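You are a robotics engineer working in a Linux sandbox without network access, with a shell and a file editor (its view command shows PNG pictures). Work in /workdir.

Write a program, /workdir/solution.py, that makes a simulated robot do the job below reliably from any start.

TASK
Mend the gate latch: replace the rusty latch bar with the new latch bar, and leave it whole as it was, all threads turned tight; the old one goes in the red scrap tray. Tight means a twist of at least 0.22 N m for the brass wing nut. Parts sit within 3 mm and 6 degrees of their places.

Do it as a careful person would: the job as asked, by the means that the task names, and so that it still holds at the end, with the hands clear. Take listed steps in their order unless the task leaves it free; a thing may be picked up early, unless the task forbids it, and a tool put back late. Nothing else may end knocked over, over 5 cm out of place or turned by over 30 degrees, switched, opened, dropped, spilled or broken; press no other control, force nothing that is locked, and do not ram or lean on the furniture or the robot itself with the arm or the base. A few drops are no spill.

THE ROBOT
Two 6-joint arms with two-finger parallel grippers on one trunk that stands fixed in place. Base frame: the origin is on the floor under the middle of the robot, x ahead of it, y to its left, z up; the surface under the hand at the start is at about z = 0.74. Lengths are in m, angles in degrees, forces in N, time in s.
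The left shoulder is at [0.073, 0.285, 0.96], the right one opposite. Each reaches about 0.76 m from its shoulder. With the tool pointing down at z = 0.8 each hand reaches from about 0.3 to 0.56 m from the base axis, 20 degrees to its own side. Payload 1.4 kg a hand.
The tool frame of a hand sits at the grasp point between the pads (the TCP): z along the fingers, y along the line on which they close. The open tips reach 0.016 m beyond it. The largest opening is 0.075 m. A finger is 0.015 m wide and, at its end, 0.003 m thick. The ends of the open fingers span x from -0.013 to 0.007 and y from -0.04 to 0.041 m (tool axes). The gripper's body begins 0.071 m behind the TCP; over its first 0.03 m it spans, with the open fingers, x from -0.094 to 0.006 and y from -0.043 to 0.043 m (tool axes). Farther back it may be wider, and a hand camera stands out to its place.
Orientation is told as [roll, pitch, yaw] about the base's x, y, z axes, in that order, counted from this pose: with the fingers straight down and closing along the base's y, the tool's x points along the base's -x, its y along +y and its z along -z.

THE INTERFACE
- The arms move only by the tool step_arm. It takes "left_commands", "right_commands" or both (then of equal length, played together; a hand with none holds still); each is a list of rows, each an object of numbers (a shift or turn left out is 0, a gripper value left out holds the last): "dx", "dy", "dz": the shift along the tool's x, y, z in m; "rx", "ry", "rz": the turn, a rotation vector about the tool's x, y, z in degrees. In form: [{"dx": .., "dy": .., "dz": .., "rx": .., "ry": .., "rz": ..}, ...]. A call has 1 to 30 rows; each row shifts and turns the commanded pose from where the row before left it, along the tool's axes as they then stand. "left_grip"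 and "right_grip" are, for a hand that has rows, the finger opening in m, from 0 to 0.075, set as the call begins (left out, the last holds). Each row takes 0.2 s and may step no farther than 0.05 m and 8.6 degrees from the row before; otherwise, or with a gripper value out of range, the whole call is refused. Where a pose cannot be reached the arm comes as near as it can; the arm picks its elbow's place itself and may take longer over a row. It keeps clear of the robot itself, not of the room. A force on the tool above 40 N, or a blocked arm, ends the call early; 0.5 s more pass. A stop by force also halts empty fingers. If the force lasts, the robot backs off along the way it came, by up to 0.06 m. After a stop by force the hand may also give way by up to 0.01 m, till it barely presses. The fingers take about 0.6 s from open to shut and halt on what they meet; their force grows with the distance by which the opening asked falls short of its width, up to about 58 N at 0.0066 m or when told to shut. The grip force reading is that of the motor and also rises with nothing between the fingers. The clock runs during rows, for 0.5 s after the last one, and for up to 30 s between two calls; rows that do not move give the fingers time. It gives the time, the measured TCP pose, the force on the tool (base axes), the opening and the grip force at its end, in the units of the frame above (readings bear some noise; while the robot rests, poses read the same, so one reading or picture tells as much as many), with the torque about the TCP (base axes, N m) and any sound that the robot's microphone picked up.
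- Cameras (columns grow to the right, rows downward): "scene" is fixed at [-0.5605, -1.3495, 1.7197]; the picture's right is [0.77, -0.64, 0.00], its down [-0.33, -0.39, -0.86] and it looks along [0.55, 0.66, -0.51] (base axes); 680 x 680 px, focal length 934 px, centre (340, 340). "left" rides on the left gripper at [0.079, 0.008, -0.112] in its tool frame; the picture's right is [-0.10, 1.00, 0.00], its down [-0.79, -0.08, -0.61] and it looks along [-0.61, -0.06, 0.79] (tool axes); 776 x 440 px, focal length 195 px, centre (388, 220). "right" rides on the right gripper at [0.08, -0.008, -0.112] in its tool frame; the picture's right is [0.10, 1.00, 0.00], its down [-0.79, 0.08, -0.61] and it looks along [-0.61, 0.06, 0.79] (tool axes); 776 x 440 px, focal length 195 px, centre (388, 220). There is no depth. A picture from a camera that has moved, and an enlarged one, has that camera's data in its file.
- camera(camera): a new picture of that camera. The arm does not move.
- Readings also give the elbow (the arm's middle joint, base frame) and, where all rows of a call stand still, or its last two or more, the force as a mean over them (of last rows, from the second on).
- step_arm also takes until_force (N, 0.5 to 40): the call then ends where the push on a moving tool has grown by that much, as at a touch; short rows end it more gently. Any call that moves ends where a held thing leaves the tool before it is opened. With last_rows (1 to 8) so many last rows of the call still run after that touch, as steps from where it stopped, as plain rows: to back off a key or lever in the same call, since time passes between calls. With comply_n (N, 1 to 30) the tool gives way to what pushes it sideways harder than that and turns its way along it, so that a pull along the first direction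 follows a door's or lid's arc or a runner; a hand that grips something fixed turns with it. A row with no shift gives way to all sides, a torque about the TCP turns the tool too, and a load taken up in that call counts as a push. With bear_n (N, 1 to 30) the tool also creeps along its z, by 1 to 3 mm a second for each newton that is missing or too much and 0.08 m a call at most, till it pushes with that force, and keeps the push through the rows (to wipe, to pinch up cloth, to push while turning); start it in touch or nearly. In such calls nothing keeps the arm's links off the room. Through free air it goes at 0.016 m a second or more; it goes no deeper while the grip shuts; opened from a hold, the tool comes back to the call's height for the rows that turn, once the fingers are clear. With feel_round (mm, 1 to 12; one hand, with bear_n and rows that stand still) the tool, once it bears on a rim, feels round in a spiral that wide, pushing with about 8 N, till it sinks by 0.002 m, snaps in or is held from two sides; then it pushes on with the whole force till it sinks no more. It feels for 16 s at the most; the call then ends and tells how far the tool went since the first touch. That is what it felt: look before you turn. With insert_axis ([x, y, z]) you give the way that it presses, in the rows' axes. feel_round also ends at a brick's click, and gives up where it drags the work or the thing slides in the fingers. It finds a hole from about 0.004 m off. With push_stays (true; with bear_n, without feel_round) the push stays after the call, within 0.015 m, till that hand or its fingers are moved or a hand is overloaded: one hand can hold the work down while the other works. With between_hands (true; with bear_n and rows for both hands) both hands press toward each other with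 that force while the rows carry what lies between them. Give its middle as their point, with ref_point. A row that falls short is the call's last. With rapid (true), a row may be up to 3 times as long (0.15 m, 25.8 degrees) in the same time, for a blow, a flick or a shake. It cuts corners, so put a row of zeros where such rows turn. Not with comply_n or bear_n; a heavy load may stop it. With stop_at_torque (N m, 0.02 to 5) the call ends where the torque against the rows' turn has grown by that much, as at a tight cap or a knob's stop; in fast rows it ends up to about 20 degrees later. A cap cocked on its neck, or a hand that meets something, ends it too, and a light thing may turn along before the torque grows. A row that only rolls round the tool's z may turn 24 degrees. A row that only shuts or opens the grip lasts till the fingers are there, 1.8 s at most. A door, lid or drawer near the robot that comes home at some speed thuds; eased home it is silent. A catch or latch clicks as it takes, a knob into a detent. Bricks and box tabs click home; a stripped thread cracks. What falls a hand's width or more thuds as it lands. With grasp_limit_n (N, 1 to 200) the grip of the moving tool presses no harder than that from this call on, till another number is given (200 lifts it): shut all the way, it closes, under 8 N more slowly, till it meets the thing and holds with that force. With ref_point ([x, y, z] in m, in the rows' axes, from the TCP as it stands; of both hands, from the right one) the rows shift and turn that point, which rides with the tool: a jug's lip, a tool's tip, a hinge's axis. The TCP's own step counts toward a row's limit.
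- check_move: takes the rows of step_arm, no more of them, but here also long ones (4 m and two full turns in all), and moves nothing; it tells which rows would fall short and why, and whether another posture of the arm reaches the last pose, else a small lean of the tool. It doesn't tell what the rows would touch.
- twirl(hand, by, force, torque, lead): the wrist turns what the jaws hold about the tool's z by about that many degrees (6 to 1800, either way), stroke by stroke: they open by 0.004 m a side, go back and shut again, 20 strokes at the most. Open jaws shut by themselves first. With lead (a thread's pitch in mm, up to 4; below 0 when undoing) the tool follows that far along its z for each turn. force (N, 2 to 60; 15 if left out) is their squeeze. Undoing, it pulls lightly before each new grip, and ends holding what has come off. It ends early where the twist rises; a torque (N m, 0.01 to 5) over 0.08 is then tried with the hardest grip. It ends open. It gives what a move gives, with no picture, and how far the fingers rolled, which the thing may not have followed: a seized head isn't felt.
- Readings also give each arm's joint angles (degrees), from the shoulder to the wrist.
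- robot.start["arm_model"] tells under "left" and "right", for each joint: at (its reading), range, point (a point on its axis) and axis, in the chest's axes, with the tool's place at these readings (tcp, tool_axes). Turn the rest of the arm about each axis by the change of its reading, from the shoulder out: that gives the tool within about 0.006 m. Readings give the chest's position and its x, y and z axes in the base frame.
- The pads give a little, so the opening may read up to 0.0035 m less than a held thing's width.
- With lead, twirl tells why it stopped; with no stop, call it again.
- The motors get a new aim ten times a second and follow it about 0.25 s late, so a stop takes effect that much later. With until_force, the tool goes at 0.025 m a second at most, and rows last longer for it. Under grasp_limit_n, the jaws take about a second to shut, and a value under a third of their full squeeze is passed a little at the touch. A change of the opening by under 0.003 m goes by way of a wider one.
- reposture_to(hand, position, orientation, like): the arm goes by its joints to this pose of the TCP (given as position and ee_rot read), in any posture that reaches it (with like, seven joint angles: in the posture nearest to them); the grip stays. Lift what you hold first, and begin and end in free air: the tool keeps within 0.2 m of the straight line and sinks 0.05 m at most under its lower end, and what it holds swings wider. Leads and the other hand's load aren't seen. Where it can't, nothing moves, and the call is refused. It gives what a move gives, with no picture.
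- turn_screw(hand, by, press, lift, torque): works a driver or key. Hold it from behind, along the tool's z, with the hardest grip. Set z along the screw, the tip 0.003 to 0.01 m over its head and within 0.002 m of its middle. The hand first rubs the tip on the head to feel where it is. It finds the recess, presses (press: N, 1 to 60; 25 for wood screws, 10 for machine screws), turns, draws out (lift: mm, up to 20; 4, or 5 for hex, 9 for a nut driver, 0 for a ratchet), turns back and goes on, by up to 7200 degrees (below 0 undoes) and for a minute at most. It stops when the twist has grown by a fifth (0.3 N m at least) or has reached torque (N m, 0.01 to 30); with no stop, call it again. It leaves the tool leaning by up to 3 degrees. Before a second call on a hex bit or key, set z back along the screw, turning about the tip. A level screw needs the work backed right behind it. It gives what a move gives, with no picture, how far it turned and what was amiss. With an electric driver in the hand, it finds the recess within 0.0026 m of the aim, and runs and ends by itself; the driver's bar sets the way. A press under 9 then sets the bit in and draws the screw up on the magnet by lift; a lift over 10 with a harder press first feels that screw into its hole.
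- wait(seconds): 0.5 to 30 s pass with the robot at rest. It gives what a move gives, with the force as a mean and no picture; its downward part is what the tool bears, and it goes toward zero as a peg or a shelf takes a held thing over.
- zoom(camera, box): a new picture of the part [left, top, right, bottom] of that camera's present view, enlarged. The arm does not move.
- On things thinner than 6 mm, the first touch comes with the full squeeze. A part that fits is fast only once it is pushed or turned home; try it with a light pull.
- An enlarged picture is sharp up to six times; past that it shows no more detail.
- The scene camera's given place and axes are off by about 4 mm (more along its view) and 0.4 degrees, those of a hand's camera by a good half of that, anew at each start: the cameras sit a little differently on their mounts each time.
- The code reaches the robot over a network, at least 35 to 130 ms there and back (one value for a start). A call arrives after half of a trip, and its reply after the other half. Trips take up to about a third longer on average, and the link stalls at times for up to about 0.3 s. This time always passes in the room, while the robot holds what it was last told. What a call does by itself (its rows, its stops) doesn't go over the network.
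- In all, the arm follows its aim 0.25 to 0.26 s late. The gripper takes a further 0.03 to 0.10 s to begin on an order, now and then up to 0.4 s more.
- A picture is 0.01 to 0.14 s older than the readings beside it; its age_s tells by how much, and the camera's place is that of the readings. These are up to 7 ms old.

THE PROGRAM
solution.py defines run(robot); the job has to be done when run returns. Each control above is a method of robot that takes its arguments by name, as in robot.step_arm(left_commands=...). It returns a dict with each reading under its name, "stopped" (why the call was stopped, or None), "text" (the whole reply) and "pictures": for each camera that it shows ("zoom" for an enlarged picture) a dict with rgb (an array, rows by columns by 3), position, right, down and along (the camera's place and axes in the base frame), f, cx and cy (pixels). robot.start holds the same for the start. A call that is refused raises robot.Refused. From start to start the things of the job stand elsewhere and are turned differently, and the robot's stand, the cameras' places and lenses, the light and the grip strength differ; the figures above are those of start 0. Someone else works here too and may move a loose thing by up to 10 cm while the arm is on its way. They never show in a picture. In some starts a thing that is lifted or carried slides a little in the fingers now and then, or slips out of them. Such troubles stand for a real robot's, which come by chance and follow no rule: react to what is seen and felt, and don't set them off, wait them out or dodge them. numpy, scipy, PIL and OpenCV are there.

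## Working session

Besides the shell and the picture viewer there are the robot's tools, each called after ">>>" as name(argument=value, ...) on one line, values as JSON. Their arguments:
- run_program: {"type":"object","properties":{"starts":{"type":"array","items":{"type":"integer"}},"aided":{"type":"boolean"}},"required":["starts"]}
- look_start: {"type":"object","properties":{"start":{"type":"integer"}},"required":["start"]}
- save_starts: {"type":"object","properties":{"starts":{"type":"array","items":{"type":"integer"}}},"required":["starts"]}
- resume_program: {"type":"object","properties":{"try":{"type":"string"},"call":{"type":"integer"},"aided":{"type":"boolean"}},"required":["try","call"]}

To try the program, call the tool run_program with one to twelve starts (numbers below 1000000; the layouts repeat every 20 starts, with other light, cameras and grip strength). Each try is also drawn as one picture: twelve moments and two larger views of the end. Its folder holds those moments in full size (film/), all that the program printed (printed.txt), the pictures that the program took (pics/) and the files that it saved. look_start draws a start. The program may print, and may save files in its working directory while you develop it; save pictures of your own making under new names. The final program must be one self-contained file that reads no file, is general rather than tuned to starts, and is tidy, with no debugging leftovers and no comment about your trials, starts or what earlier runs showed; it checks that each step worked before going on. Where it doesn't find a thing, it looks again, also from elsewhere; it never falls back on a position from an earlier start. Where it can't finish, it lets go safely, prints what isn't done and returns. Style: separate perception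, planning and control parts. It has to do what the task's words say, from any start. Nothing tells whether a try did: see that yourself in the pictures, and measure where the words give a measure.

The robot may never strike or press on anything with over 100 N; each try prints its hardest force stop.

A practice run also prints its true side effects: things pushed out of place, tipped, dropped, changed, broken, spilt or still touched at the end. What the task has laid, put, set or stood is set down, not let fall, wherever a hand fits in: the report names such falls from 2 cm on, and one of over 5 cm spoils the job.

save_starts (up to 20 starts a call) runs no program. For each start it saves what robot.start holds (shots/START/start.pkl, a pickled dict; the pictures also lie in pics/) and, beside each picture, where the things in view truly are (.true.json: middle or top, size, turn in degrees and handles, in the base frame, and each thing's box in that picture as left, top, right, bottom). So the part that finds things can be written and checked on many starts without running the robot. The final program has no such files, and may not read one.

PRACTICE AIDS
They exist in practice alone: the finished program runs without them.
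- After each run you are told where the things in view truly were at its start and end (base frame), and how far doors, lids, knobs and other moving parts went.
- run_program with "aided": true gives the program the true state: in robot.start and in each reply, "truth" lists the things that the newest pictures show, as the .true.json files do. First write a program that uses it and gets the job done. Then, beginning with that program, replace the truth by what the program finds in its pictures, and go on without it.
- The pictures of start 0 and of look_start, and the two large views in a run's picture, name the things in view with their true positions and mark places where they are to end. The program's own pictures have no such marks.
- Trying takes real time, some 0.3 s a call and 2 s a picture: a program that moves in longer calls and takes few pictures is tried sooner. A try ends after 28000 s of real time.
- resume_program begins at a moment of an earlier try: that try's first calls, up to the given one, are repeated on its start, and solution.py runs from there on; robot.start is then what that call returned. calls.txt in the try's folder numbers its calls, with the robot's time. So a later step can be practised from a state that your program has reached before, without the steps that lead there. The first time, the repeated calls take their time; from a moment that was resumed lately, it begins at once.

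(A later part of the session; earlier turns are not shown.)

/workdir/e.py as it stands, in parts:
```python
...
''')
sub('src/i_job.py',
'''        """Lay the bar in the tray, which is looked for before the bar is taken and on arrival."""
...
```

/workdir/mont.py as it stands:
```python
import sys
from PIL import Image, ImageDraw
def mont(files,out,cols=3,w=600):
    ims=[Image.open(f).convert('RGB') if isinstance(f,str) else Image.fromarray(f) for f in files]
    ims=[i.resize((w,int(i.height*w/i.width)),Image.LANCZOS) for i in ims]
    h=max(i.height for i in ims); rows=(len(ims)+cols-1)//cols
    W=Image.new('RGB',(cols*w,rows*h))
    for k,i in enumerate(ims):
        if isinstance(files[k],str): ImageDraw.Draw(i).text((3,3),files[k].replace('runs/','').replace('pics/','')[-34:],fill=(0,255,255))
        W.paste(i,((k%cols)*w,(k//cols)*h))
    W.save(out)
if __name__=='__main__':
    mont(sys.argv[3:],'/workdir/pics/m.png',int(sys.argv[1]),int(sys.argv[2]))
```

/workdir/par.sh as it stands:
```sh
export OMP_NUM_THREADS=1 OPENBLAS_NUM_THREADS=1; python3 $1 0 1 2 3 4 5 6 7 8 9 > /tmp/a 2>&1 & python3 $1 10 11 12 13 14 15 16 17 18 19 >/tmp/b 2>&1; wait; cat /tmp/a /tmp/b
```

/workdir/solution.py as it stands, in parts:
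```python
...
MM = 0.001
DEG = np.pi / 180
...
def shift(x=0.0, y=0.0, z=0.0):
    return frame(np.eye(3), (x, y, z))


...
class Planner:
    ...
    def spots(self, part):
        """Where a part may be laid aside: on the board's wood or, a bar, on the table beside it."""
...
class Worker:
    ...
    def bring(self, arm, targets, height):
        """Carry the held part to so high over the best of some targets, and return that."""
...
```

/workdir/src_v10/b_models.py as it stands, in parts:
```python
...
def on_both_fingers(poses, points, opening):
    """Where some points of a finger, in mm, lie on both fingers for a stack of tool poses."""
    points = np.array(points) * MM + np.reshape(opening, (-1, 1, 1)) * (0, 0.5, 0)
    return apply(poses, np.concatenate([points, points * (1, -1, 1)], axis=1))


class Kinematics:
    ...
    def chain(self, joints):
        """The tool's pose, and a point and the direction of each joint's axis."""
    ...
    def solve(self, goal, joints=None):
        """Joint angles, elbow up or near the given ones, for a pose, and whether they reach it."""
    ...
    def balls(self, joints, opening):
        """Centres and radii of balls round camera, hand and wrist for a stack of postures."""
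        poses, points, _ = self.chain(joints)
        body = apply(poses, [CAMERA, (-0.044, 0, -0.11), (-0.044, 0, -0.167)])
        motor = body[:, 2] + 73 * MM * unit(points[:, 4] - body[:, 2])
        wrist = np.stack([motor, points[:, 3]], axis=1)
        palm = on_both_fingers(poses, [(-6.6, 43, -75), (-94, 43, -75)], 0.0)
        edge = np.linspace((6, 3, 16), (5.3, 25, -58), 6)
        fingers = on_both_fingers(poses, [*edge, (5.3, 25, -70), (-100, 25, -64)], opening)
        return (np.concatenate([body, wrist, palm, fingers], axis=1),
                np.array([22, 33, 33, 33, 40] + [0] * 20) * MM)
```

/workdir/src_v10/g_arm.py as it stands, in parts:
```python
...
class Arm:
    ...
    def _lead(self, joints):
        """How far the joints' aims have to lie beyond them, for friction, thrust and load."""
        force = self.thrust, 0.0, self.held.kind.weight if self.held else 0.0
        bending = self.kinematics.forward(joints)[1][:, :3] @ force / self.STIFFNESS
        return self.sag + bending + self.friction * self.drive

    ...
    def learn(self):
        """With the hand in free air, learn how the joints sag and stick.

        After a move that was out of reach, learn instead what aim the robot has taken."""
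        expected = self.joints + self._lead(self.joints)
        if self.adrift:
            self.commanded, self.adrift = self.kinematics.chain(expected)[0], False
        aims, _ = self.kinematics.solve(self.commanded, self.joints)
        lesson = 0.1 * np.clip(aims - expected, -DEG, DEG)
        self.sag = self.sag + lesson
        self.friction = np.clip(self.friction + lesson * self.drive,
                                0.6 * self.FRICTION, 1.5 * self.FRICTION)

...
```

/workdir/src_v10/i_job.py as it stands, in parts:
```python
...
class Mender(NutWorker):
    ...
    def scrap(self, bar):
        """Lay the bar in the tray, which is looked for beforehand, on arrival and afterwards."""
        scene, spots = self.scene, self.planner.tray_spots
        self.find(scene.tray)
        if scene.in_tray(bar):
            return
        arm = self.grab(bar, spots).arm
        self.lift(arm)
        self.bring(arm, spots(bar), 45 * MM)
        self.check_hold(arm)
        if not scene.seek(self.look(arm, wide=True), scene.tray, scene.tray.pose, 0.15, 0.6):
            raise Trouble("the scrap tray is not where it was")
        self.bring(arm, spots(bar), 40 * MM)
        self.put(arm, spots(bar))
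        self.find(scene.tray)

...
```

```bash
cd /workdir && cp solution_023.py solution.py && sh par.sh t16.py > /tmp/before.txt; python3 - <<'E'
def sub(p,old,new):
    s=open(p).read(); assert s.count(old)==1,old; open(p,'w').write(s.replace(old,new))
sub('src/b_models.py','''        return (np.concatenate([body, wrist, palm, fingers], axis=1),
                np.array([22, 33, 33, 33, 40] + [0] * 20) * MM)''','''        rack = on_both_fingers(poses, [(-94, 25, -55)], opening)[:, 1:]
        return (np.concatenate([body, wrist, palm, fingers, rack], axis=1),
                np.array([22, 33, 33, 33, 40] + [0] * 21) * MM)''')
sub('src/g_arm.py','''        After a move that was out of reach, learn instead what aim the robot has taken."""
        expected = self.joints + self._lead(self.joints)
        if self.adrift:
            self.commanded, self.adrift = self.kinematics.chain(expected)[0], False
        aims, _ = self.kinematics.solve(self.commanded, self.joints)
        lesson = 0.1 * np.clip(aims - expected, -DEG, DEG)
        self.sag = self.sag + lesson
''','''        After a move that the robot has cut short, learn instead what aim it has taken. It does
        not tell of small cuts, but they show in the last joint, which does not sag."""
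        expected = self.joints + self._lead(self.joints)
        aims, _ = self.kinematics.solve(self.commanded, self.joints)
        if self.adrift or abs(aims[-1] - self.joints[-1]) > 1.1 * DEG:
            self.commanded, self.adrift = self.kinematics.chain(expected)[0], False
            return
        lesson = 0.1 * np.clip(aims - expected, -DEG, DEG)
        self.sag[:-1] += lesson[:-1]
''')
sub('src/i_job.py','''        """Lay the bar in the tray, which is looked for beforehand, on arrival and afterwards."""
''','''        """Lay the bar in the tray, which is looked for beforehand, on arrival and afterwards.

        It comes down a little farther out, since the tray may reach under the robot's shelf."""
''')
sub('src/i_job.py','''        self.bring(arm, spots(bar), 45 * MM)
''','''        self.bring(arm, [(shift(8 * MM) @ spot, cost) for spot, cost in spots(bar)], 42 * MM)
''')
sub('src/i_job.py','''        self.bring(arm, spots(bar), 40 * MM)
''','''        self.bring(arm, spots(bar), 34 * MM)
''')
E
sh mk.sh; sh par.sh t16.py > /tmp/after.txt; diff <(sed 's/[0-9.]*s*$//' /tmp/before.txt) <(sed 's/[0-9.]*s*$//' /tmp/after.txt) | grep '^[<>]' | tr -s ' ' | cut -c1-260
```

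```text
< 5|r0 /180 c0.0>[-75. -48.]c0.1 |r8 /90 c2.8>[-10. -48.]c0.7 |r0 /180 c0.0>[-10. 48.]c0.7 |str r-8 y-26>64 c2.9|ros r-0 y41>-4 c1.2|rus r-0 y19>-45 c4.3 r0.7|new r-0 y80>-41 c0.5* 
> 5|r0 /180 c0.0>[-75. -48.]c0.1 |r8 /90 c2.8>[-10. -48.]c0.7 |r0 /180 c0.0>[-10. 48.]c0.7 |str r-8 y-26>64 c3.0|ros r-0 y41>-4 c1.2|rus r-0 y19>-45 c4.3 r0.7|new r-0 y80>-41 c0.5* 
< 14|r0 /180 c0.1>[-75. -48.]c0.7 |r0 /180 c0.0>[-10. -48.]c0.6 |r-16 /180 c0.6>[-75. 48.]c2.2 |str r-8 y-2>-2 c0.3|ros r-8 y-25>20 c1.3|rus r-0 y28>-60 c0.6|new r-8 y48>-32 c0.7* 
> 14|r0 /180 c0.1>[-75. -48.]c0.7 |r0 /180 c0.0>[-10. -48.]c0.6 |r-16 /180 c0.6>[-140. -48.]c2.3 |str r-8 y-2>-2 c0.3|ros r-24 y-25>20 c2.2|rus r-0 y28>-60 c0.6|new r-8 y48>-32 c0.7* 
```

```bash
cd /workdir && grep -E '^(9|12|16|10)\|' /tmp/after.txt | tr -s ' ' | cut -c1-200; TO=300 sh par.sh mock.py | sed "s/'The [a-z]* wing nut took[^:]*: 1,* *//g" | awk '{$3="";$4="";$5=""; print}' | tr -s ' ' | tr '\n' ';'; echo; SLIP=0.01 MOVE=1 ADD=200 TO=300 sh par.sh mock.py | sed "s/'The [a-z]* wing nut took[^:]*: 1,* *//g" | awk '{print $1,$2}' | tr '\n' ';'
```

```text
9|r0 /90 c2.5>[-75. 48.]c0.2 |r8 /90 c2.7>[-10. 48.]c0.4 |r0 /180 c0.0>[-140. 48.]c1.9 |str r-0 y8>8 c0.2|ros r16 y-15>30 c1.4|rus l-0 y-7>75 c4.0|new r-0 y-108>23 c1.3* 5s
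10|r0 /180 c0.1>[-10. 48.]c0.3 |r24 /90 c17.4>[-75. -48.]c1.5 |r0 /180 c0.0>[-75. 48.]c0.9 |str r24 y-21>-21 c69.4 r-2.0|ros r-0 y46>-44 c1.3|rus l-0 y-21>-90 c4.3|new r-0 y53>-21 c0.7 6s
12|r24 /90 c7.3>[-75. 48.]c1.0 |r0 /180 c0.0>[-10. 48.]c0.7 |r0 /180 c0.2>[-140. 48.]c2.1 |str r-8 y27>27 c0.4|ros r16 y5>50 c3.4|rus l-0 y12>75 c4.0|new r-0 y26>27 c0.6 4s
16|r8 /90 c2.7>[-75. 48.]c0.2 |r0 /180 c0.0>[-10. 48.]c0.7 |r0 /180 c0.0>[-140. 48.]c1.9 |str r-0 y16>16 c0.2|ros r8 y-7>38 c0.8|rus l-0 y1>75 c4.0|new r-0 y68>1 c0.9 4s
0 OK (-0.22, 507) [] {};1 OK (-0.14, 614) [] {};2 OK (-0.15, 499) [] {};3 OK (-0.23, 510) [] {};4 OK (-0.16, 501) [] {};5 OK (-0.13, 675) [] {};6 OK (-0.16, 622) [] {};7 OK (-0.15, 592) [] {};8 OK (-0.09, 500) [] {};9 OK (-0.21, 618) [] {};10 OK (-0.12, 565) ['slid'] {};11 OK (-0.14, 624) [] {};12 OK (-0.2, 713) ['slid'] {};13 OK (-0.19, 501) [] {};14 OK (-0.26, 504) [] {};15 OK (-0.14, 584) [] {};16 OK (-0.27, 676) [] {};17 OK (-0.26, 522) [] {};18 OK (-0.16, 502) [] {};19 OK (-0.21, 594) [] {};
200 OK;201 OK;202 OK;203 OK;204 OK;205 OK;206 OK;207 OK;208 OK;209 FAIL;210 OK;211 OK;212 OK;213 OK;214 OK;215 OK;216 OK;217 OK;218 OK;219 OK;
```

```bash
cd /workdir && SLIP=0.01 MOVE=1 ADD=200 TO=300 python3 mock.py 9 | cut -c1-600; cp solution.py /tmp/new.py; cp solution_023.py solution.py; SLIP=0.01 MOVE=1 ADD=200 TO=300 python3 mock.py 9 | cut -c1-300; cp /tmp/new.py solution.py
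```

```text
209 FAIL 723s p120 cpu23 (-0.26, 615) ['fall far wing nut 51', 'slip far wing nut tilt123'] {'the far wing nut has slipped out of the fingers.': 1, 'no arm has room to take the far wing nut.': 9, 'Not done: the new bar is not in its place; the rosette is not in its place; the strap is not in its place; the pivot wing nut is not in its place; the near wing nut is not in its place; the far wing n': 1}
209 FAIL 721s p120 cpu23 (-0.25, 614) ['fall far wing nut 51', 'slip far wing nut tilt123'] {'the far wing nut has slipped out of the fingers.': 1, 'no arm has room to take the far wing nut.': 9, 'Not done: the new bar is not in its place; the rosette is not in its place; the strap is not in its pla
```

>>> run_program(starts=[200,202,203,205,209,210,212,214,215,216,219,229])

```text
start 200: the program ran to its end; ended at 1162 s after 783 calls; force stops 0; side effects: none; picture: runs/026_start200/film.png
truly, at the start (base frame, m): latch board middle [0.378, -0.193, 0.772], turned -96.0 degrees; new latch bar middle [0.395, -0.507, 0.758], turned 48.0 degrees; iron rosette middle [0.392, -0.069, 0.789], turned -96.0 degrees; guide strap middle [0.372, -0.248, 0.79], turned -6.0 degrees; brass wing nut middle [0.392, -0.069, 0.803], turned -96.0 degrees; brass wing nut middle [0.338, -0.244, 0.805], turned -96.0 degrees; brass wing nut middle [0.406, -0.251, 0.805], turned -96.0 degrees; rusty latch bar middle [0.379, -0.183, 0.795], turned -96.0 degrees; red scrap tray top [0.39, 0.065, 0.744], turned -90.0 degrees; red scrap tray middle [0.39, 0.065, 0.755], turned -90.0 degrees; gate latch leaflet middle [0.575, -0.242, 0.888], turned -88.0 degrees; beeswax candle middle [0.285, 0.314, 0.783], turned -90.0 degrees; beeswax candle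 middle [0.285, 0.362, 0.783], turned -90.0 degrees; brass spacer middle [0.155, 0.35, 0.757], turned -90.0 degrees; beeswax candle middle [0.285, 0.41, 0.783], turned -90.0 degrees; beeswax candle middle [0.285, 0.458, 0.783], turned -90.0 degrees
truly, at the end (base frame, m): latch board middle [0.377, -0.194, 0.772], turned -96.0 degrees; new latch bar middle [0.377, -0.184, 0.795], turned -96.0 degrees; iron rosette middle [0.39, -0.07, 0.789], turned -97.0 degrees; guide strap middle [0.372, -0.249, 0.79], turned -6.0 degrees; brass wing nut middle [0.39, -0.07, 0.803], turned -16.0 degrees; brass wing nut middle [0.337, -0.245, 0.805], turned -28.0 degrees; brass wing nut middle [0.405, -0.252, 0.805], turned -33.0 degrees; rusty latch bar middle [0.391, 0.064, 0.762], turned 180.0 degrees; red scrap tray top [0.39, 0.065, 0.744], turned -90.0 degrees; red scrap tray middle [0.39, 0.065, 0.755], turned -90.0 degrees; candlestick leaflet middle [0.479, 0.655, 0.873], turned -90.0 degrees; gate latch leaflet middle [0.575, -0.242, 0.888], turned -88.0 degrees
The pivot wing nut took a twist of 0.53 N m.
The near wing nut took a twist of 0.45 N m.
The far wing nut took a twist of 0.51 N m.
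The gate latch is mended.

start 202: the program ran to its end; ended at 1156 s after 780 calls; force stops 0; side effects: none; picture: runs/026_start202/film.png
truly, at the start (base frame, m): latch board middle [0.337, -0.157, 0.772], turned -87.0 degrees; new latch bar middle [0.318, -0.444, 0.758], turned -6.0 degrees; iron rosette middle [0.331, -0.032, 0.789], turned -87.0 degrees; guide strap middle [0.34, -0.212, 0.79], turned 3.0 degrees; brass wing nut middle [0.331, -0.032, 0.803], turned -87.0 degrees; brass wing nut middle [0.306, -0.213, 0.805], turned -87.0 degrees; brass wing nut middle [0.374, -0.21, 0.805], turned -87.0 degrees; rusty latch bar middle [0.337, -0.147, 0.795], turned -87.0 degrees; red scrap tray top [0.34, 0.115, 0.744], turned -90.0 degrees; red scrap tray middle [0.34, 0.115, 0.755], turned -90.0 degrees; gate latch leaflet middle [0.498, -0.186, 0.888], turned -93.0 degrees; beeswax candle middle [0.235, 0.364, 0.783], turned -90.0 degrees; beeswax candle middle [0.235, 0.412, 0.783], turned -90.0 degrees
truly, at the end (base frame, m): latch board middle [0.336, -0.158, 0.772], turned -87.0 degrees; new latch bar middle [0.335, -0.147, 0.795], turned -87.0 degrees; iron rosette middle [0.33, -0.032, 0.789], turned 92.0 degrees; guide strap middle [0.339, -0.212, 0.79], turned 3.0 degrees; brass wing nut middle [0.33, -0.033, 0.803], turned -3.0 degrees; brass wing nut middle [0.305, -0.214, 0.805], turned -22.0 degrees; brass wing nut middle [0.373, -0.211, 0.805], turned -27.0 degrees; rusty latch bar middle [0.34, 0.115, 0.762], turned -180.0 degrees; red scrap tray top [0.34, 0.115, 0.744], turned -90.0 degrees; beeswax candle middle [0.235, 0.364, 0.783], turned -90.0 degrees; beeswax candle middle [0.235, 0.412,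 0.783], turned -90.0 degrees; red scrap tray middle [0.34, 0.115, 0.755], turned -90.0 degrees; gate latch leaflet middle [0.498, -0.186, 0.888], turned -93.0 degrees; candlestick leaflet middle [0.429, 0.705, 0.873], turned -90.0 degrees
The pivot wing nut took a twist of 0.48 N m.
The near wing nut took a twist of 0.39 N m.
The far wing nut took a twist of 0.49 N m.
The gate latch is mended.

start 203: the program ran to its end; ended at 1208 s after 813 calls; force stops 0; side effects: none; picture: runs/026_start203/film.png
truly, at the start (base frame, m): latch board middle [0.385, -0.007, 0.772], turned -102.0 degrees; new latch bar middle [0.465, -0.319, 0.758], turned 13.0 degrees; iron rosette middle [0.41, 0.115, 0.789], turned -102.0 degrees; guide strap middle [0.374, -0.061, 0.79], turned -12.0 degrees; brass wing nut middle [0.41, 0.115, 0.803], turned -102.0 degrees; brass wing nut middle [0.341, -0.055, 0.805], turned -102.0 degrees; brass wing nut middle [0.408, -0.068, 0.805], turned -102.0 degrees; rusty latch bar middle [0.387, 0.002, 0.795], turned -102.0 degrees; red scrap tray top [0.39, 0.265, 0.744], turned -90.0 degrees; red scrap tray middle [0.39, 0.265, 0.755], turned -90.0 degrees; gate latch leaflet middle [0.557, -0.047, 0.888], turned -90.0 degrees; beeswax candle middle [0.285, 0.514, 0.783], turned -90.0 degrees; beeswax candle middle [0.285, 0.562, 0.783], turned -90.0 degrees; beeswax candle middle [0.285, 0.61, 0.783], turned -90.0 degrees
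truly, at the end (base frame, m): latch board middle [0.384, -0.008, 0.772], turned -102.0 degrees; new latch bar middle [0.385, 0.002, 0.795], turned -102.0 degrees; iron rosette middle [0.409, 0.115, 0.789], turned -102.0 degrees; guide strap middle [0.373, -0.06, 0.79], turned -11.0 degrees; brass wing nut middle [0.409, 0.115, 0.803], turned -44.0 degrees; brass wing nut middle [0.34, -0.055, 0.805], turned -52.0 degrees; brass wing nut middle [0.406, -0.068, 0.805], turned -56.0 degrees; rusty latch bar middle [0.391, 0.267, 0.762], turned 179.0 degrees; red scrap tray top [0.39, 0.265, 0.744], turned -90.0 degrees; red scrap tray middle [0.39, 0.265, 0.755], turned -90.0 degrees; beeswax candle middle [0.285, 0.514, 0.783], turned -90.0 degrees; bench light switch middle [0.604, -0.55, 1.151], turned to 12.0 degrees (shut -12.0, open 12.0)
truly, parts that move: bench light switch turns from -12 (shut) to 12 (open) degrees: 12 at the start, 12 to 12 on the way, 12 at the end
Setback: the rosette is not between the fingers.
The pivot wing nut took a twist of 0.50 N m.
The near wing nut took a twist of 0.40 N m.
The far wing nut took a twist of 0.42 N m.
The gate latch is mended.

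start 205: the program ran to its end; ended at 1299 s after 897 calls; force stops 0; side effects: none; picture: runs/026_start205/film.png
truly, at the start (base frame, m): latch board middle [0.265, -0.156, 0.772], turned -116.0 degrees; new latch bar middle [0.267, -0.396, 0.758], turned 5.0 degrees; iron rosette middle [0.32, -0.043, 0.789], turned -116.0 degrees; guide strap middle [0.24, -0.205, 0.79], turned -26.0 degrees; brass wing nut middle [0.32, -0.043, 0.803], turned -116.0 degrees; brass wing nut middle [0.21, -0.19, 0.805], turned -116.0 degrees; brass wing nut middle [0.271, -0.22, 0.805], turned -116.0 degrees; rusty latch bar middle [0.269, -0.147, 0.795], turned -116.0 degrees; red scrap tray top [0.29, 0.115, 0.744], turned -90.0 degrees; red scrap tray middle [0.29, 0.115, 0.755], turned -90.0 degrees; gate latch leaflet middle [0.474, -0.175, 0.888], turned -90.0 degrees; beeswax candle middle [0.185, 0.364, 0.783], turned -90.0 degrees; beeswax candle middle [0.185, 0.412, 0.783], turned -90.0 degrees
truly, at the end (base frame, m): latch board middle [0.265, -0.156, 0.772], turned -116.0 degrees; new latch bar middle [0.269, -0.146, 0.795], turned -116.0 degrees; iron rosette middle [0.319, -0.044, 0.789], turned -116.0 degrees; guide strap middle [0.24, -0.205, 0.79], turned -26.0 degrees; brass wing nut middle [0.32, -0.043, 0.803], turned -11.0 degrees; brass wing nut middle [0.21, -0.19, 0.805], turned -75.0 degrees; brass wing nut middle [0.271, -0.22, 0.805], turned 65.0 degrees; rusty latch bar middle [0.299, 0.116, 0.762], turned 180.0 degrees; red scrap tray top [0.29, 0.115, 0.744], turned -90.0 degrees; beeswax candle middle [0.185, 0.364, 0.783], turned -90.0 degrees; red scrap tray middle [0.29, 0.115, 0.755], turned -90.0 degrees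; candlestick leaflet middle [0.379, 0.705, 0.873], turned -90.0 degrees; gate latch leaflet middle [0.474, -0.175, 0.888], turned -90.0 degrees
Setback: the right arm fell short: out of reach.
The pivot wing nut took a twist of 0.45 N m.
The near wing nut took a twist of 0.48 N m.
The far wing nut took a twist of 0.45 N m.
The gate latch is mended.

start 209: the program ran to its end; ended at 1416 s after 1095 calls; force stops 0; side effects: none; picture: runs/026_start209/film.png
truly, at the start (base frame, m): latch board middle [0.245, -0.131, 0.772], turned -82.0 degrees; new latch bar middle [0.269, -0.455, 0.758], turned 147.0 degrees; iron rosette middle [0.227, -0.007, 0.789], turned -82.0 degrees; guide strap middle [0.253, -0.185, 0.79], turned 8.0 degrees; brass wing nut middle [0.227, -0.007, 0.803], turned -82.0 degrees; brass wing nut middle [0.219, -0.19, 0.805], turned -82.0 degrees; brass wing nut middle [0.286, -0.18, 0.805], turned -82.0 degrees; rusty latch bar middle [0.243, -0.121, 0.795], turned -82.0 degrees; red scrap tray top [0.29, 0.115, 0.744], turned -90.0 degrees; gate latch leaflet middle [0.472, -0.197, 0.888], turned -91.0 degrees; red scrap tray middle [0.29, 0.115, 0.755], turned -90.0 degrees; beeswax candle middle [0.185, 0.364, 0.783], turned -90.0 degrees; beeswax candle middle [0.185, 0.412, 0.783], turned -90.0 degrees
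truly, at the end (base frame, m): latch board middle [0.244, -0.132, 0.772], turned -82.0 degrees; new latch bar middle [0.243, -0.122, 0.795], turned -82.0 degrees; iron rosette middle [0.226, -0.009, 0.789], turned -82.0 degrees; guide strap middle [0.252, -0.187, 0.79], turned 8.0 degrees; brass wing nut middle [0.227, -0.008, 0.803], turned 100.0 degrees; brass wing nut middle [0.218, -0.191, 0.805], turned -70.0 degrees; brass wing nut middle [0.285, -0.182, 0.805], turned -25.0 degrees; rusty latch bar middle [0.298, 0.116, 0.762], turned 0.0 degrees; red scrap tray top [0.29, 0.115, 0.744], turned -90.0 degrees; beeswax candle middle [0.185, 0.364, 0.783], turned -90.0 degrees; beeswax candle middle [0.185, 0.412, 0.783], turned -90.0 degrees; beeswax candle middle [0.185, 0.46, 0.783], turned -90.0 degrees; beeswax candle middle [0.185, 0.508, 0.783], turned -90.0 degrees; red scrap tray middle [0.29, 0.115, 0.755], turned -90.0 degrees; beeswax candle middle [0.185, 0.556, 0.783], turned -90.0 degrees; bench light switch middle [0.504, -0.7, 1.151], turned to 12.0 degrees (shut -12.0, open 12.0)
truly, parts that move: bench light switch turns from -12 (shut) to 12 (open) degrees: 12 at the start, 12 to 12 on the way, 12 at the end
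The pivot wing nut took a twist of 0.49 N m.
The near wing nut took a twist of 0.41 N m.
The far wing nut took a twist of 0.39 N m.
The gate latch is mended.

start 210: the program ran to its end; ended at 1267 s after 941 calls; force stops 0; side effects: none; picture: runs/026_start210/film.png
truly, at the start (base frame, m): latch board middle [0.241, -0.116, 0.772], turned -112.0 degrees; new latch bar middle [0.314, -0.42, 0.758], turned -37.0 degrees; iron rosette middle [0.287, 0.001, 0.789], turned -112.0 degrees; guide strap middle [0.221, -0.167, 0.79], turned -22.0 degrees; brass wing nut middle [0.287, 0.001, 0.803], turned -112.0 degrees; brass wing nut middle [0.189, -0.154, 0.805], turned -112.0 degrees; brass wing nut middle [0.252, -0.179, 0.805], turned -112.0 degrees; rusty latch bar middle [0.245, -0.106, 0.795], turned -112.0 degrees; red scrap tray top [0.29, 0.215, 0.744], turned -90.0 degrees; gate latch leaflet middle [0.467, -0.081, 0.888], turned -85.0 degrees; red scrap tray middle [0.29, 0.215, 0.755], turned -90.0 degrees
truly, at the end (base frame, m): latch board middle [0.262, -0.116, 0.772], turned -114.0 degrees; new latch bar middle [0.267, -0.107, 0.795], turned -114.0 degrees; iron rosette middle [0.313, -0.002, 0.789], turned -114.0 degrees; guide strap middle [0.239, -0.167, 0.79], turned -23.0 degrees; brass wing nut middle [0.312, -0.002, 0.803], turned -4.0 degrees; brass wing nut middle [0.209, -0.153, 0.805], turned -90.0 degrees; brass wing nut middle [0.271, -0.18, 0.805], turned 65.0 degrees; rusty latch bar middle [0.295, 0.23, 0.762], turned 179.0 degrees; red scrap tray top [0.29, 0.215, 0.744], turned -90.0 degrees; red scrap tray middle [0.29, 0.215, 0.755], turned -90.0 degrees; beeswax candle middle [0.185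, 0.608, 0.783], turned -90.0 degrees; beeswax candle middle [0.185, 0.656, 0.783], turned -90.0 degrees
Setback: the far wing nut is not between the fingers.
The pivot wing nut took a twist of 0.44 N m.
The near wing nut took a twist of 0.58 N m.
The far wing nut took a twist of 0.45 N m.
The gate latch is mended.

start 212: the program ran to its end; ended at 1248 s after 948 calls; force stops 0; side effects: none; picture: runs/026_start212/film.png
truly, at the start (base frame, m): latch board middle [0.251, -0.141, 0.772], turned -63.0 degrees; new latch bar middle [0.255, -0.462, 0.758], turned -64.0 degrees; iron rosette middle [0.195, -0.029, 0.789], turned -63.0 degrees; guide strap middle [0.276, -0.19, 0.79], turned 27.0 degrees; brass wing nut middle [0.195, -0.029, 0.803], turned -63.0 degrees; brass wing nut middle [0.245, -0.205, 0.805], turned -63.0 degrees; brass wing nut middle [0.306, -0.175, 0.805], turned -63.0 degrees; rusty latch bar middle [0.247, -0.132, 0.795], turned -63.0 degrees; red scrap tray top [0.29, 0.115, 0.744], turned -90.0 degrees; gate latch leaflet middle [0.466, -0.181, 0.888], turned -92.0 degrees; red scrap tray middle [0.29, 0.115, 0.755], turned -90.0 degrees; beeswax candle middle [0.185, 0.364, 0.783], turned -90.0 degrees; beeswax candle middle [0.185, 0.412, 0.783], turned -90.0 degrees
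truly, at the end (base frame, m): latch board middle [0.265, -0.14, 0.772], turned -65.0 degrees; new latch bar middle [0.26, -0.131, 0.795], turned -65.0 degrees; iron rosette middle [0.212, -0.027, 0.789], turned -65.0 degrees; guide strap middle [0.287, -0.191, 0.79], turned 25.0 degrees; brass wing nut middle [0.257, -0.205, 0.805], turned -29.0 degrees; brass wing nut middle [0.319, -0.176, 0.805], turned -27.0 degrees; rusty latch bar middle [0.295, 0.122, 0.762], turned 0.0 degrees; red scrap tray top [0.29, 0.115, 0.744], turned -90.0 degrees; beeswax candle middle [0.185, 0.364, 0.783], turned -90.0 degrees; beeswax candle middle [0.185, 0.412, 0.783], turned -90.0 degrees; beeswax candle middle [0.185, 0.46, 0.783], turned -90.0 degrees; beeswax candle middle [0.185, 0.508, 0.783], turned -90.0 degrees; red scrap tray middle [0.29, 0.115, 0.755], turned -90.0 degrees; beeswax candle middle [0.185, 0.556, 0.783], turned -90.0 degrees; brass candle cup middle [-0.09, 0.365, 0.757], turned -90.0 degrees; gate latch leaflet middle [0.466, -0.181, 0.888], turned -92.0 degrees
The pivot wing nut took a twist of 0.42 N m.
The near wing nut took a twist of 0.62 N m.
The far wing nut took a twist of 0.47 N m.
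The gate latch is mended.

start 214: the program ran to its end; ended at 1094 s after 747 calls; force stops 0; side effects: none; picture: runs/026_start214/film.png
truly, at the start (base frame, m): latch board middle [0.383, -0.186, 0.772], turned -92.0 degrees; new latch bar middle [0.476, -0.507, 0.758], turned -12.0 degrees; iron rosette middle [0.387, -0.061, 0.789], turned -92.0 degrees; guide strap middle [0.381, -0.241, 0.79], turned -2.0 degrees; brass wing nut middle [0.387, -0.061, 0.803], turned -92.0 degrees; brass wing nut middle [0.347, -0.24, 0.805], turned -92.0 degrees; brass wing nut middle [0.415, -0.242, 0.805], turned -92.0 degrees; rusty latch bar middle [0.383, -0.176, 0.795], turned -92.0 degrees; red scrap tray top [0.39, 0.065, 0.744], turned -90.0 degrees; red scrap tray middle [0.39, 0.065, 0.755], turned -90.0 degrees; gate latch leaflet middle [0.543, -0.224, 0.888], turned -90.0 degrees; beeswax candle middle [0.285, 0.314, 0.783], turned -90.0 degrees; beeswax candle middle [0.285, 0.362, 0.783], turned -90.0 degrees; brass spacer middle [0.155, 0.35, 0.757], turned -90.0 degrees; beeswax candle middle [0.285, 0.41, 0.783], turned -90.0 degrees
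truly, at the end (base frame, m): latch board middle [0.383, -0.186, 0.772], turned -92.0 degrees; new latch bar middle [0.383, -0.176, 0.795], turned -92.0 degrees; iron rosette middle [0.387, -0.061, 0.789], turned -91.0 degrees; guide strap middle [0.38, -0.241, 0.79], turned -2.0 degrees; brass wing nut middle [0.386, -0.061, 0.803], turned -18.0 degrees; brass wing nut middle [0.347, -0.24, 0.805], turned -34.0 degrees; brass wing nut middle [0.415, -0.242, 0.805], turned -22.0 degrees; rusty latch bar middle [0.39, 0.067, 0.762], turned 179.0 degrees; red scrap tray top [0.39, 0.065, 0.744], turned -90.0 degrees; red scrap tray middle [0.39, 0.065, 0.755], turned -90.0 degrees; candlestick leaflet middle [0.479, 0.655, 0.873], turned -90.0 degrees; gate latch leaflet middle [0.543, -0.224, 0.888], turned -90.0 degrees
The pivot wing nut took a twist of 0.53 N m.
The near wing nut took a twist of 0.56 N m.
The far wing nut took a twist of 0.40 N m.
The gate latch is mended.

start 215: the program ran to its end; ended at 1111 s after 766 calls; force stops 0; side effects: none; picture: runs/026_start215/film.png
truly, at the start (base frame, m): latch board middle [0.271, -0.155, 0.772], turned -108.0 degrees; new latch bar middle [0.309, -0.512, 0.758], turned -25.0 degrees; iron rosette middle [0.309, -0.035, 0.789], turned -108.0 degrees; guide strap middle [0.255, -0.207, 0.79], turned -18.0 degrees; brass wing nut middle [0.309, -0.035, 0.803], turned -108.0 degrees; brass wing nut middle [0.222, -0.197, 0.805], turned -108.0 degrees; brass wing nut middle [0.287, -0.217, 0.805], turned -108.0 degrees; rusty latch bar middle [0.274, -0.145, 0.795], turned -108.0 degrees; red scrap tray top [0.29, 0.115, 0.744], turned -90.0 degrees; gate latch leaflet middle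 [0.473, -0.198, 0.888], turned -91.0 degrees; red scrap tray middle [0.29, 0.115, 0.755], turned -90.0 degrees; beeswax candle middle [0.185, 0.364, 0.783], turned -90.0 degrees; beeswax candle middle [0.185, 0.412, 0.783], turned -90.0 degrees
truly, at the end (base frame, m): latch board middle [0.272, -0.155, 0.772], turned -108.0 degrees; new latch bar middle [0.274, -0.145, 0.795], turned -108.0 degrees; iron rosette middle [0.309, -0.035, 0.789], turned -108.0 degrees; guide strap middle [0.256, -0.207, 0.79], turned -17.0 degrees; brass wing nut middle [0.309, -0.035, 0.803], turned 176.0 degrees; brass wing nut middle [0.223, -0.197, 0.805], turned -122.0 degrees; brass wing nut middle [0.287, -0.217, 0.805], turned 56.0 degrees; rusty latch bar middle [0.299, 0.102, 0.762], turned 180.0 degrees; red scrap tray top [0.29, 0.115, 0.744], turned -90.0 degrees; beeswax candle middle [0.185, 0.364, 0.783], turned -90.0 degrees; red scrap tray middle [0.29, 0.115, 0.755], turned -90.0 degrees; brass candle cup middle [-0.09, 0.365, 0.757], turned -90.0 degrees; gate latch leaflet middle [0.473, -0.198, 0.888], turned -91.0 degrees; candlestick leaflet middle [0.379, 0.705, 0.873], turned -90.0 degrees
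The pivot wing nut took a twist of 0.42 N m.
The near wing nut took a twist of 0.48 N m.
The far wing nut took a twist of 0.44 N m.
The gate latch is mended.

start 216: the program ran to its end; ended at 1251 s after 912 calls; force stops 0; side effects: none; picture: runs/026_start216/film.png
truly, at the start (base frame, m): latch board middle [0.253, -0.139, 0.772], turned -74.0 degrees; new latch bar middle [0.316, -0.45, 0.758], turned -7.0 degrees; iron rosette middle [0.22, -0.019, 0.789], turned -74.0 degrees; guide strap middle [0.268, -0.192, 0.79], turned 16.0 degrees; brass wing nut middle [0.22, -0.019, 0.803], turned -74.0 degrees; brass wing nut middle [0.235, -0.201, 0.805], turned -74.0 degrees; brass wing nut middle [0.301, -0.183, 0.805], turned -74.0 degrees; rusty latch bar middle [0.251, -0.129, 0.795], turned -74.0 degrees; red scrap tray top [0.29, 0.115, 0.744], turned -90.0 degrees; red scrap tray middle [0.29, 0.115, 0.755], turned -90.0 degrees; gate latch leaflet middle [0.475, -0.182, 0.888], turned -92.0 degrees; beeswax candle middle [0.185, 0.364, 0.783], turned -90.0 degrees; beeswax candle middle [0.185, 0.412, 0.783], turned -90.0 degrees
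truly, at the end (base frame, m): latch board middle [0.253, -0.139, 0.772], turned -75.0 degrees; new latch bar middle [0.249, -0.129, 0.795], turned -75.0 degrees; iron rosette middle [0.219, -0.018, 0.789], turned -75.0 degrees; guide strap middle [0.267, -0.192, 0.79], turned 16.0 degrees; brass wing nut middle [0.22, -0.018, 0.803], turned -103.0 degrees; brass wing nut middle [0.235, -0.201, 0.805], turned -118.0 degrees; brass wing nut middle [0.3, -0.183, 0.805], turned -18.0 degrees; rusty latch bar middle [0.3, 0.121, 0.762], turned 0.0 degrees; red scrap tray top [0.29, 0.115, 0.744], turned -90.0 degrees; beeswax candle middle [0.185, 0.364, 0.783], turned -90.0 degrees; beeswax candle middle [0.185, 0.412, 0.783], turned -90.0 degrees; beeswax candle middle [0.185, 0.46, 0.783], turned -90.0 degrees; beeswax candle middle [0.185, 0.508, 0.783], turned -90.0 degrees; red scrap tray middle [0.29, 0.115, 0.755], turned -90.0 degrees; beeswax candle middle [0.185, 0.556, 0.783], turned -90.0 degrees; brass candle cup middle [-0.09, 0.365, 0.757], turned -90.0 degrees
The pivot wing nut took a twist of 0.49 N m.
The near wing nut took a twist of 0.43 N m.
The far wing nut took a twist of 0.45 N m.
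The gate latch is mended.

start 219: the program ran to its end; ended at 1126 s after 777 calls; force stops 0; side effects: none; picture: runs/026_start219/film.png
truly, at the start (base frame, m): latch board middle [0.352, -0.045, 0.772], turned -79.0 degrees; new latch bar middle [0.338, -0.357, 0.758], turned -11.0 degrees; iron rosette middle [0.328, 0.077, 0.789], turned -79.0 degrees; guide strap middle [0.363, -0.099, 0.79], turned 11.0 degrees; brass wing nut middle [0.328, 0.077, 0.803], turned -79.0 degrees; brass wing nut middle [0.329, -0.106, 0.805], turned -79.0 degrees; brass wing nut middle [0.396, -0.093, 0.805], turned -79.0 degrees; rusty latch bar middle [0.35, -0.035, 0.795], turned -79.0 degrees; red scrap tray top [0.34, 0.215, 0.744], turned -90.0 degrees; gate latch leaflet middle [0.528, -0.088, 0.888], turned -89.0 degrees; red scrap tray middle [0.34, 0.215, 0.755], turned -90.0 degrees; beeswax candle middle [0.235, 0.464, 0.783], turned -90.0 degrees; beeswax candle middle [0.235, 0.512, 0.783], turned -90.0 degrees
truly, at the end (base frame, m): latch board middle [0.351, -0.046, 0.772], turned -79.0 degrees; new latch bar middle [0.348, -0.036, 0.795], turned -79.0 degrees; iron rosette middle [0.326, 0.076, 0.789], turned -80.0 degrees; guide strap middle [0.362, -0.099, 0.79], turned 11.0 degrees; brass wing nut middle [0.326, 0.077, 0.803], turned 4.0 degrees; brass wing nut middle [0.328, -0.107, 0.805], turned -16.0 degrees; brass wing nut middle [0.395, -0.093, 0.805], turned -9.0 degrees; rusty latch bar middle [0.339, 0.225, 0.762], turned 0.0 degrees; red scrap tray top [0.34, 0.215, 0.744], turned -90.0 degrees; beeswax candle middle [0.235, 0.464, 0.783], turned -90.0 degrees; red scrap tray middle [0.34, 0.215, 0.755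], turned -90.0 degrees; beeswax candle middle [0.235, 0.512, 0.783], turned -90.0 degrees; beeswax candle middle [0.235, 0.56, 0.783], turned -90.0 degrees; brass spacer middle [0.105, 0.5, 0.757], turned -90.0 degrees; beeswax candle middle [0.235, 0.608, 0.783], turned -90.0 degrees; iron ball middle [0.105, 0.585, 0.76], turned -90.0 degrees
The pivot wing nut took a twist of 0.50 N m.
The near wing nut took a twist of 0.48 N m.
The far wing nut took a twist of 0.41 N m.
The gate latch is mended.

start 229: the program ran to its end; ended at 1399 s after 1060 calls; force stops 0; side effects: none; picture: runs/026_start229/film.png
truly, at the start (base frame, m): latch board middle [0.245, -0.131, 0.772], turned -82.0 degrees; new latch bar middle [0.269, -0.455, 0.758], turned 147.0 degrees; iron rosette middle [0.227, -0.007, 0.789], turned -82.0 degrees; guide strap middle [0.253, -0.185, 0.79], turned 8.0 degrees; brass wing nut middle [0.227, -0.007, 0.803], turned -82.0 degrees; brass wing nut middle [0.219, -0.19, 0.805], turned -82.0 degrees; brass wing nut middle [0.286, -0.18, 0.805], turned -82.0 degrees; rusty latch bar middle [0.243, -0.121, 0.795], turned -82.0 degrees; red scrap tray top [0.29, 0.115, 0.744], turned -90.0 degrees; gate latch leaflet middle [0.472, -0.197, 0.888], turned -91.0 degrees; red scrap tray middle [0.29, 0.115, 0.755], turned -90.0 degrees; beeswax candle middle [0.185, 0.364, 0.783], turned -90.0 degrees; beeswax candle middle [0.185, 0.412, 0.783], turned -90.0 degrees
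truly, at the end (base frame, m): latch board middle [0.244, -0.131, 0.772], turned -82.0 degrees; new latch bar middle [0.242, -0.12, 0.795], turned -82.0 degrees; iron rosette middle [0.226, -0.006, 0.789], turned -82.0 degrees; guide strap middle [0.252, -0.184, 0.79], turned 8.0 degrees; brass wing nut middle [0.226, -0.007, 0.803], turned 99.0 degrees; brass wing nut middle [0.218, -0.19, 0.805], turned -75.0 degrees; brass wing nut middle [0.286, -0.18, 0.805], turned -17.0 degrees; rusty latch bar middle [0.299, 0.123, 0.762], turned 0.0 degrees; red scrap tray top [0.29, 0.115, 0.744], turned -90.0 degrees; beeswax candle middle [0.185, 0.364, 0.783], turned -90.0 degrees; beeswax candle middle [0.185, 0.412, 0.783], turned -90.0 degrees; beeswax candle middle [0.185, 0.46, 0.783], turned -90.0 degrees; beeswax candle middle [0.185, 0.508, 0.783], turned -90.0 degrees; red scrap tray middle [0.29, 0.115, 0.755], turned -90.0 degrees; beeswax candle middle [0.185, 0.556, 0.783], turned -90.0 degrees; gate latch leaflet middle [0.472, -0.197, 0.888], turned -91.0 degrees
The pivot wing nut took a twist of 0.40 N m.
The near wing nut took a twist of 0.47 N m.
The far wing nut took a twist of 0.40 N m.
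The gate latch is mended.
```

```bash
cd /workdir && cp solution.py solution_026.py && ls runs/026_start200 && (cmp solution.py runs/026_start200/solution.py && echo same); python3 mont.py 3 620 $(for s in 200 202 203 205 209 210 212 214 215 216 219 229; do ls runs/026_start$s/pics/*.png | sort -t/ -k4 -n | tail -3 | head -1; done); ls -la pics/m.png
```

```text
calls.txt
film
film.png
pics
printed.txt
solution.py
same
-rw-r--r-- 1 agent agent 3372947 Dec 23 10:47 pics/m.png
```

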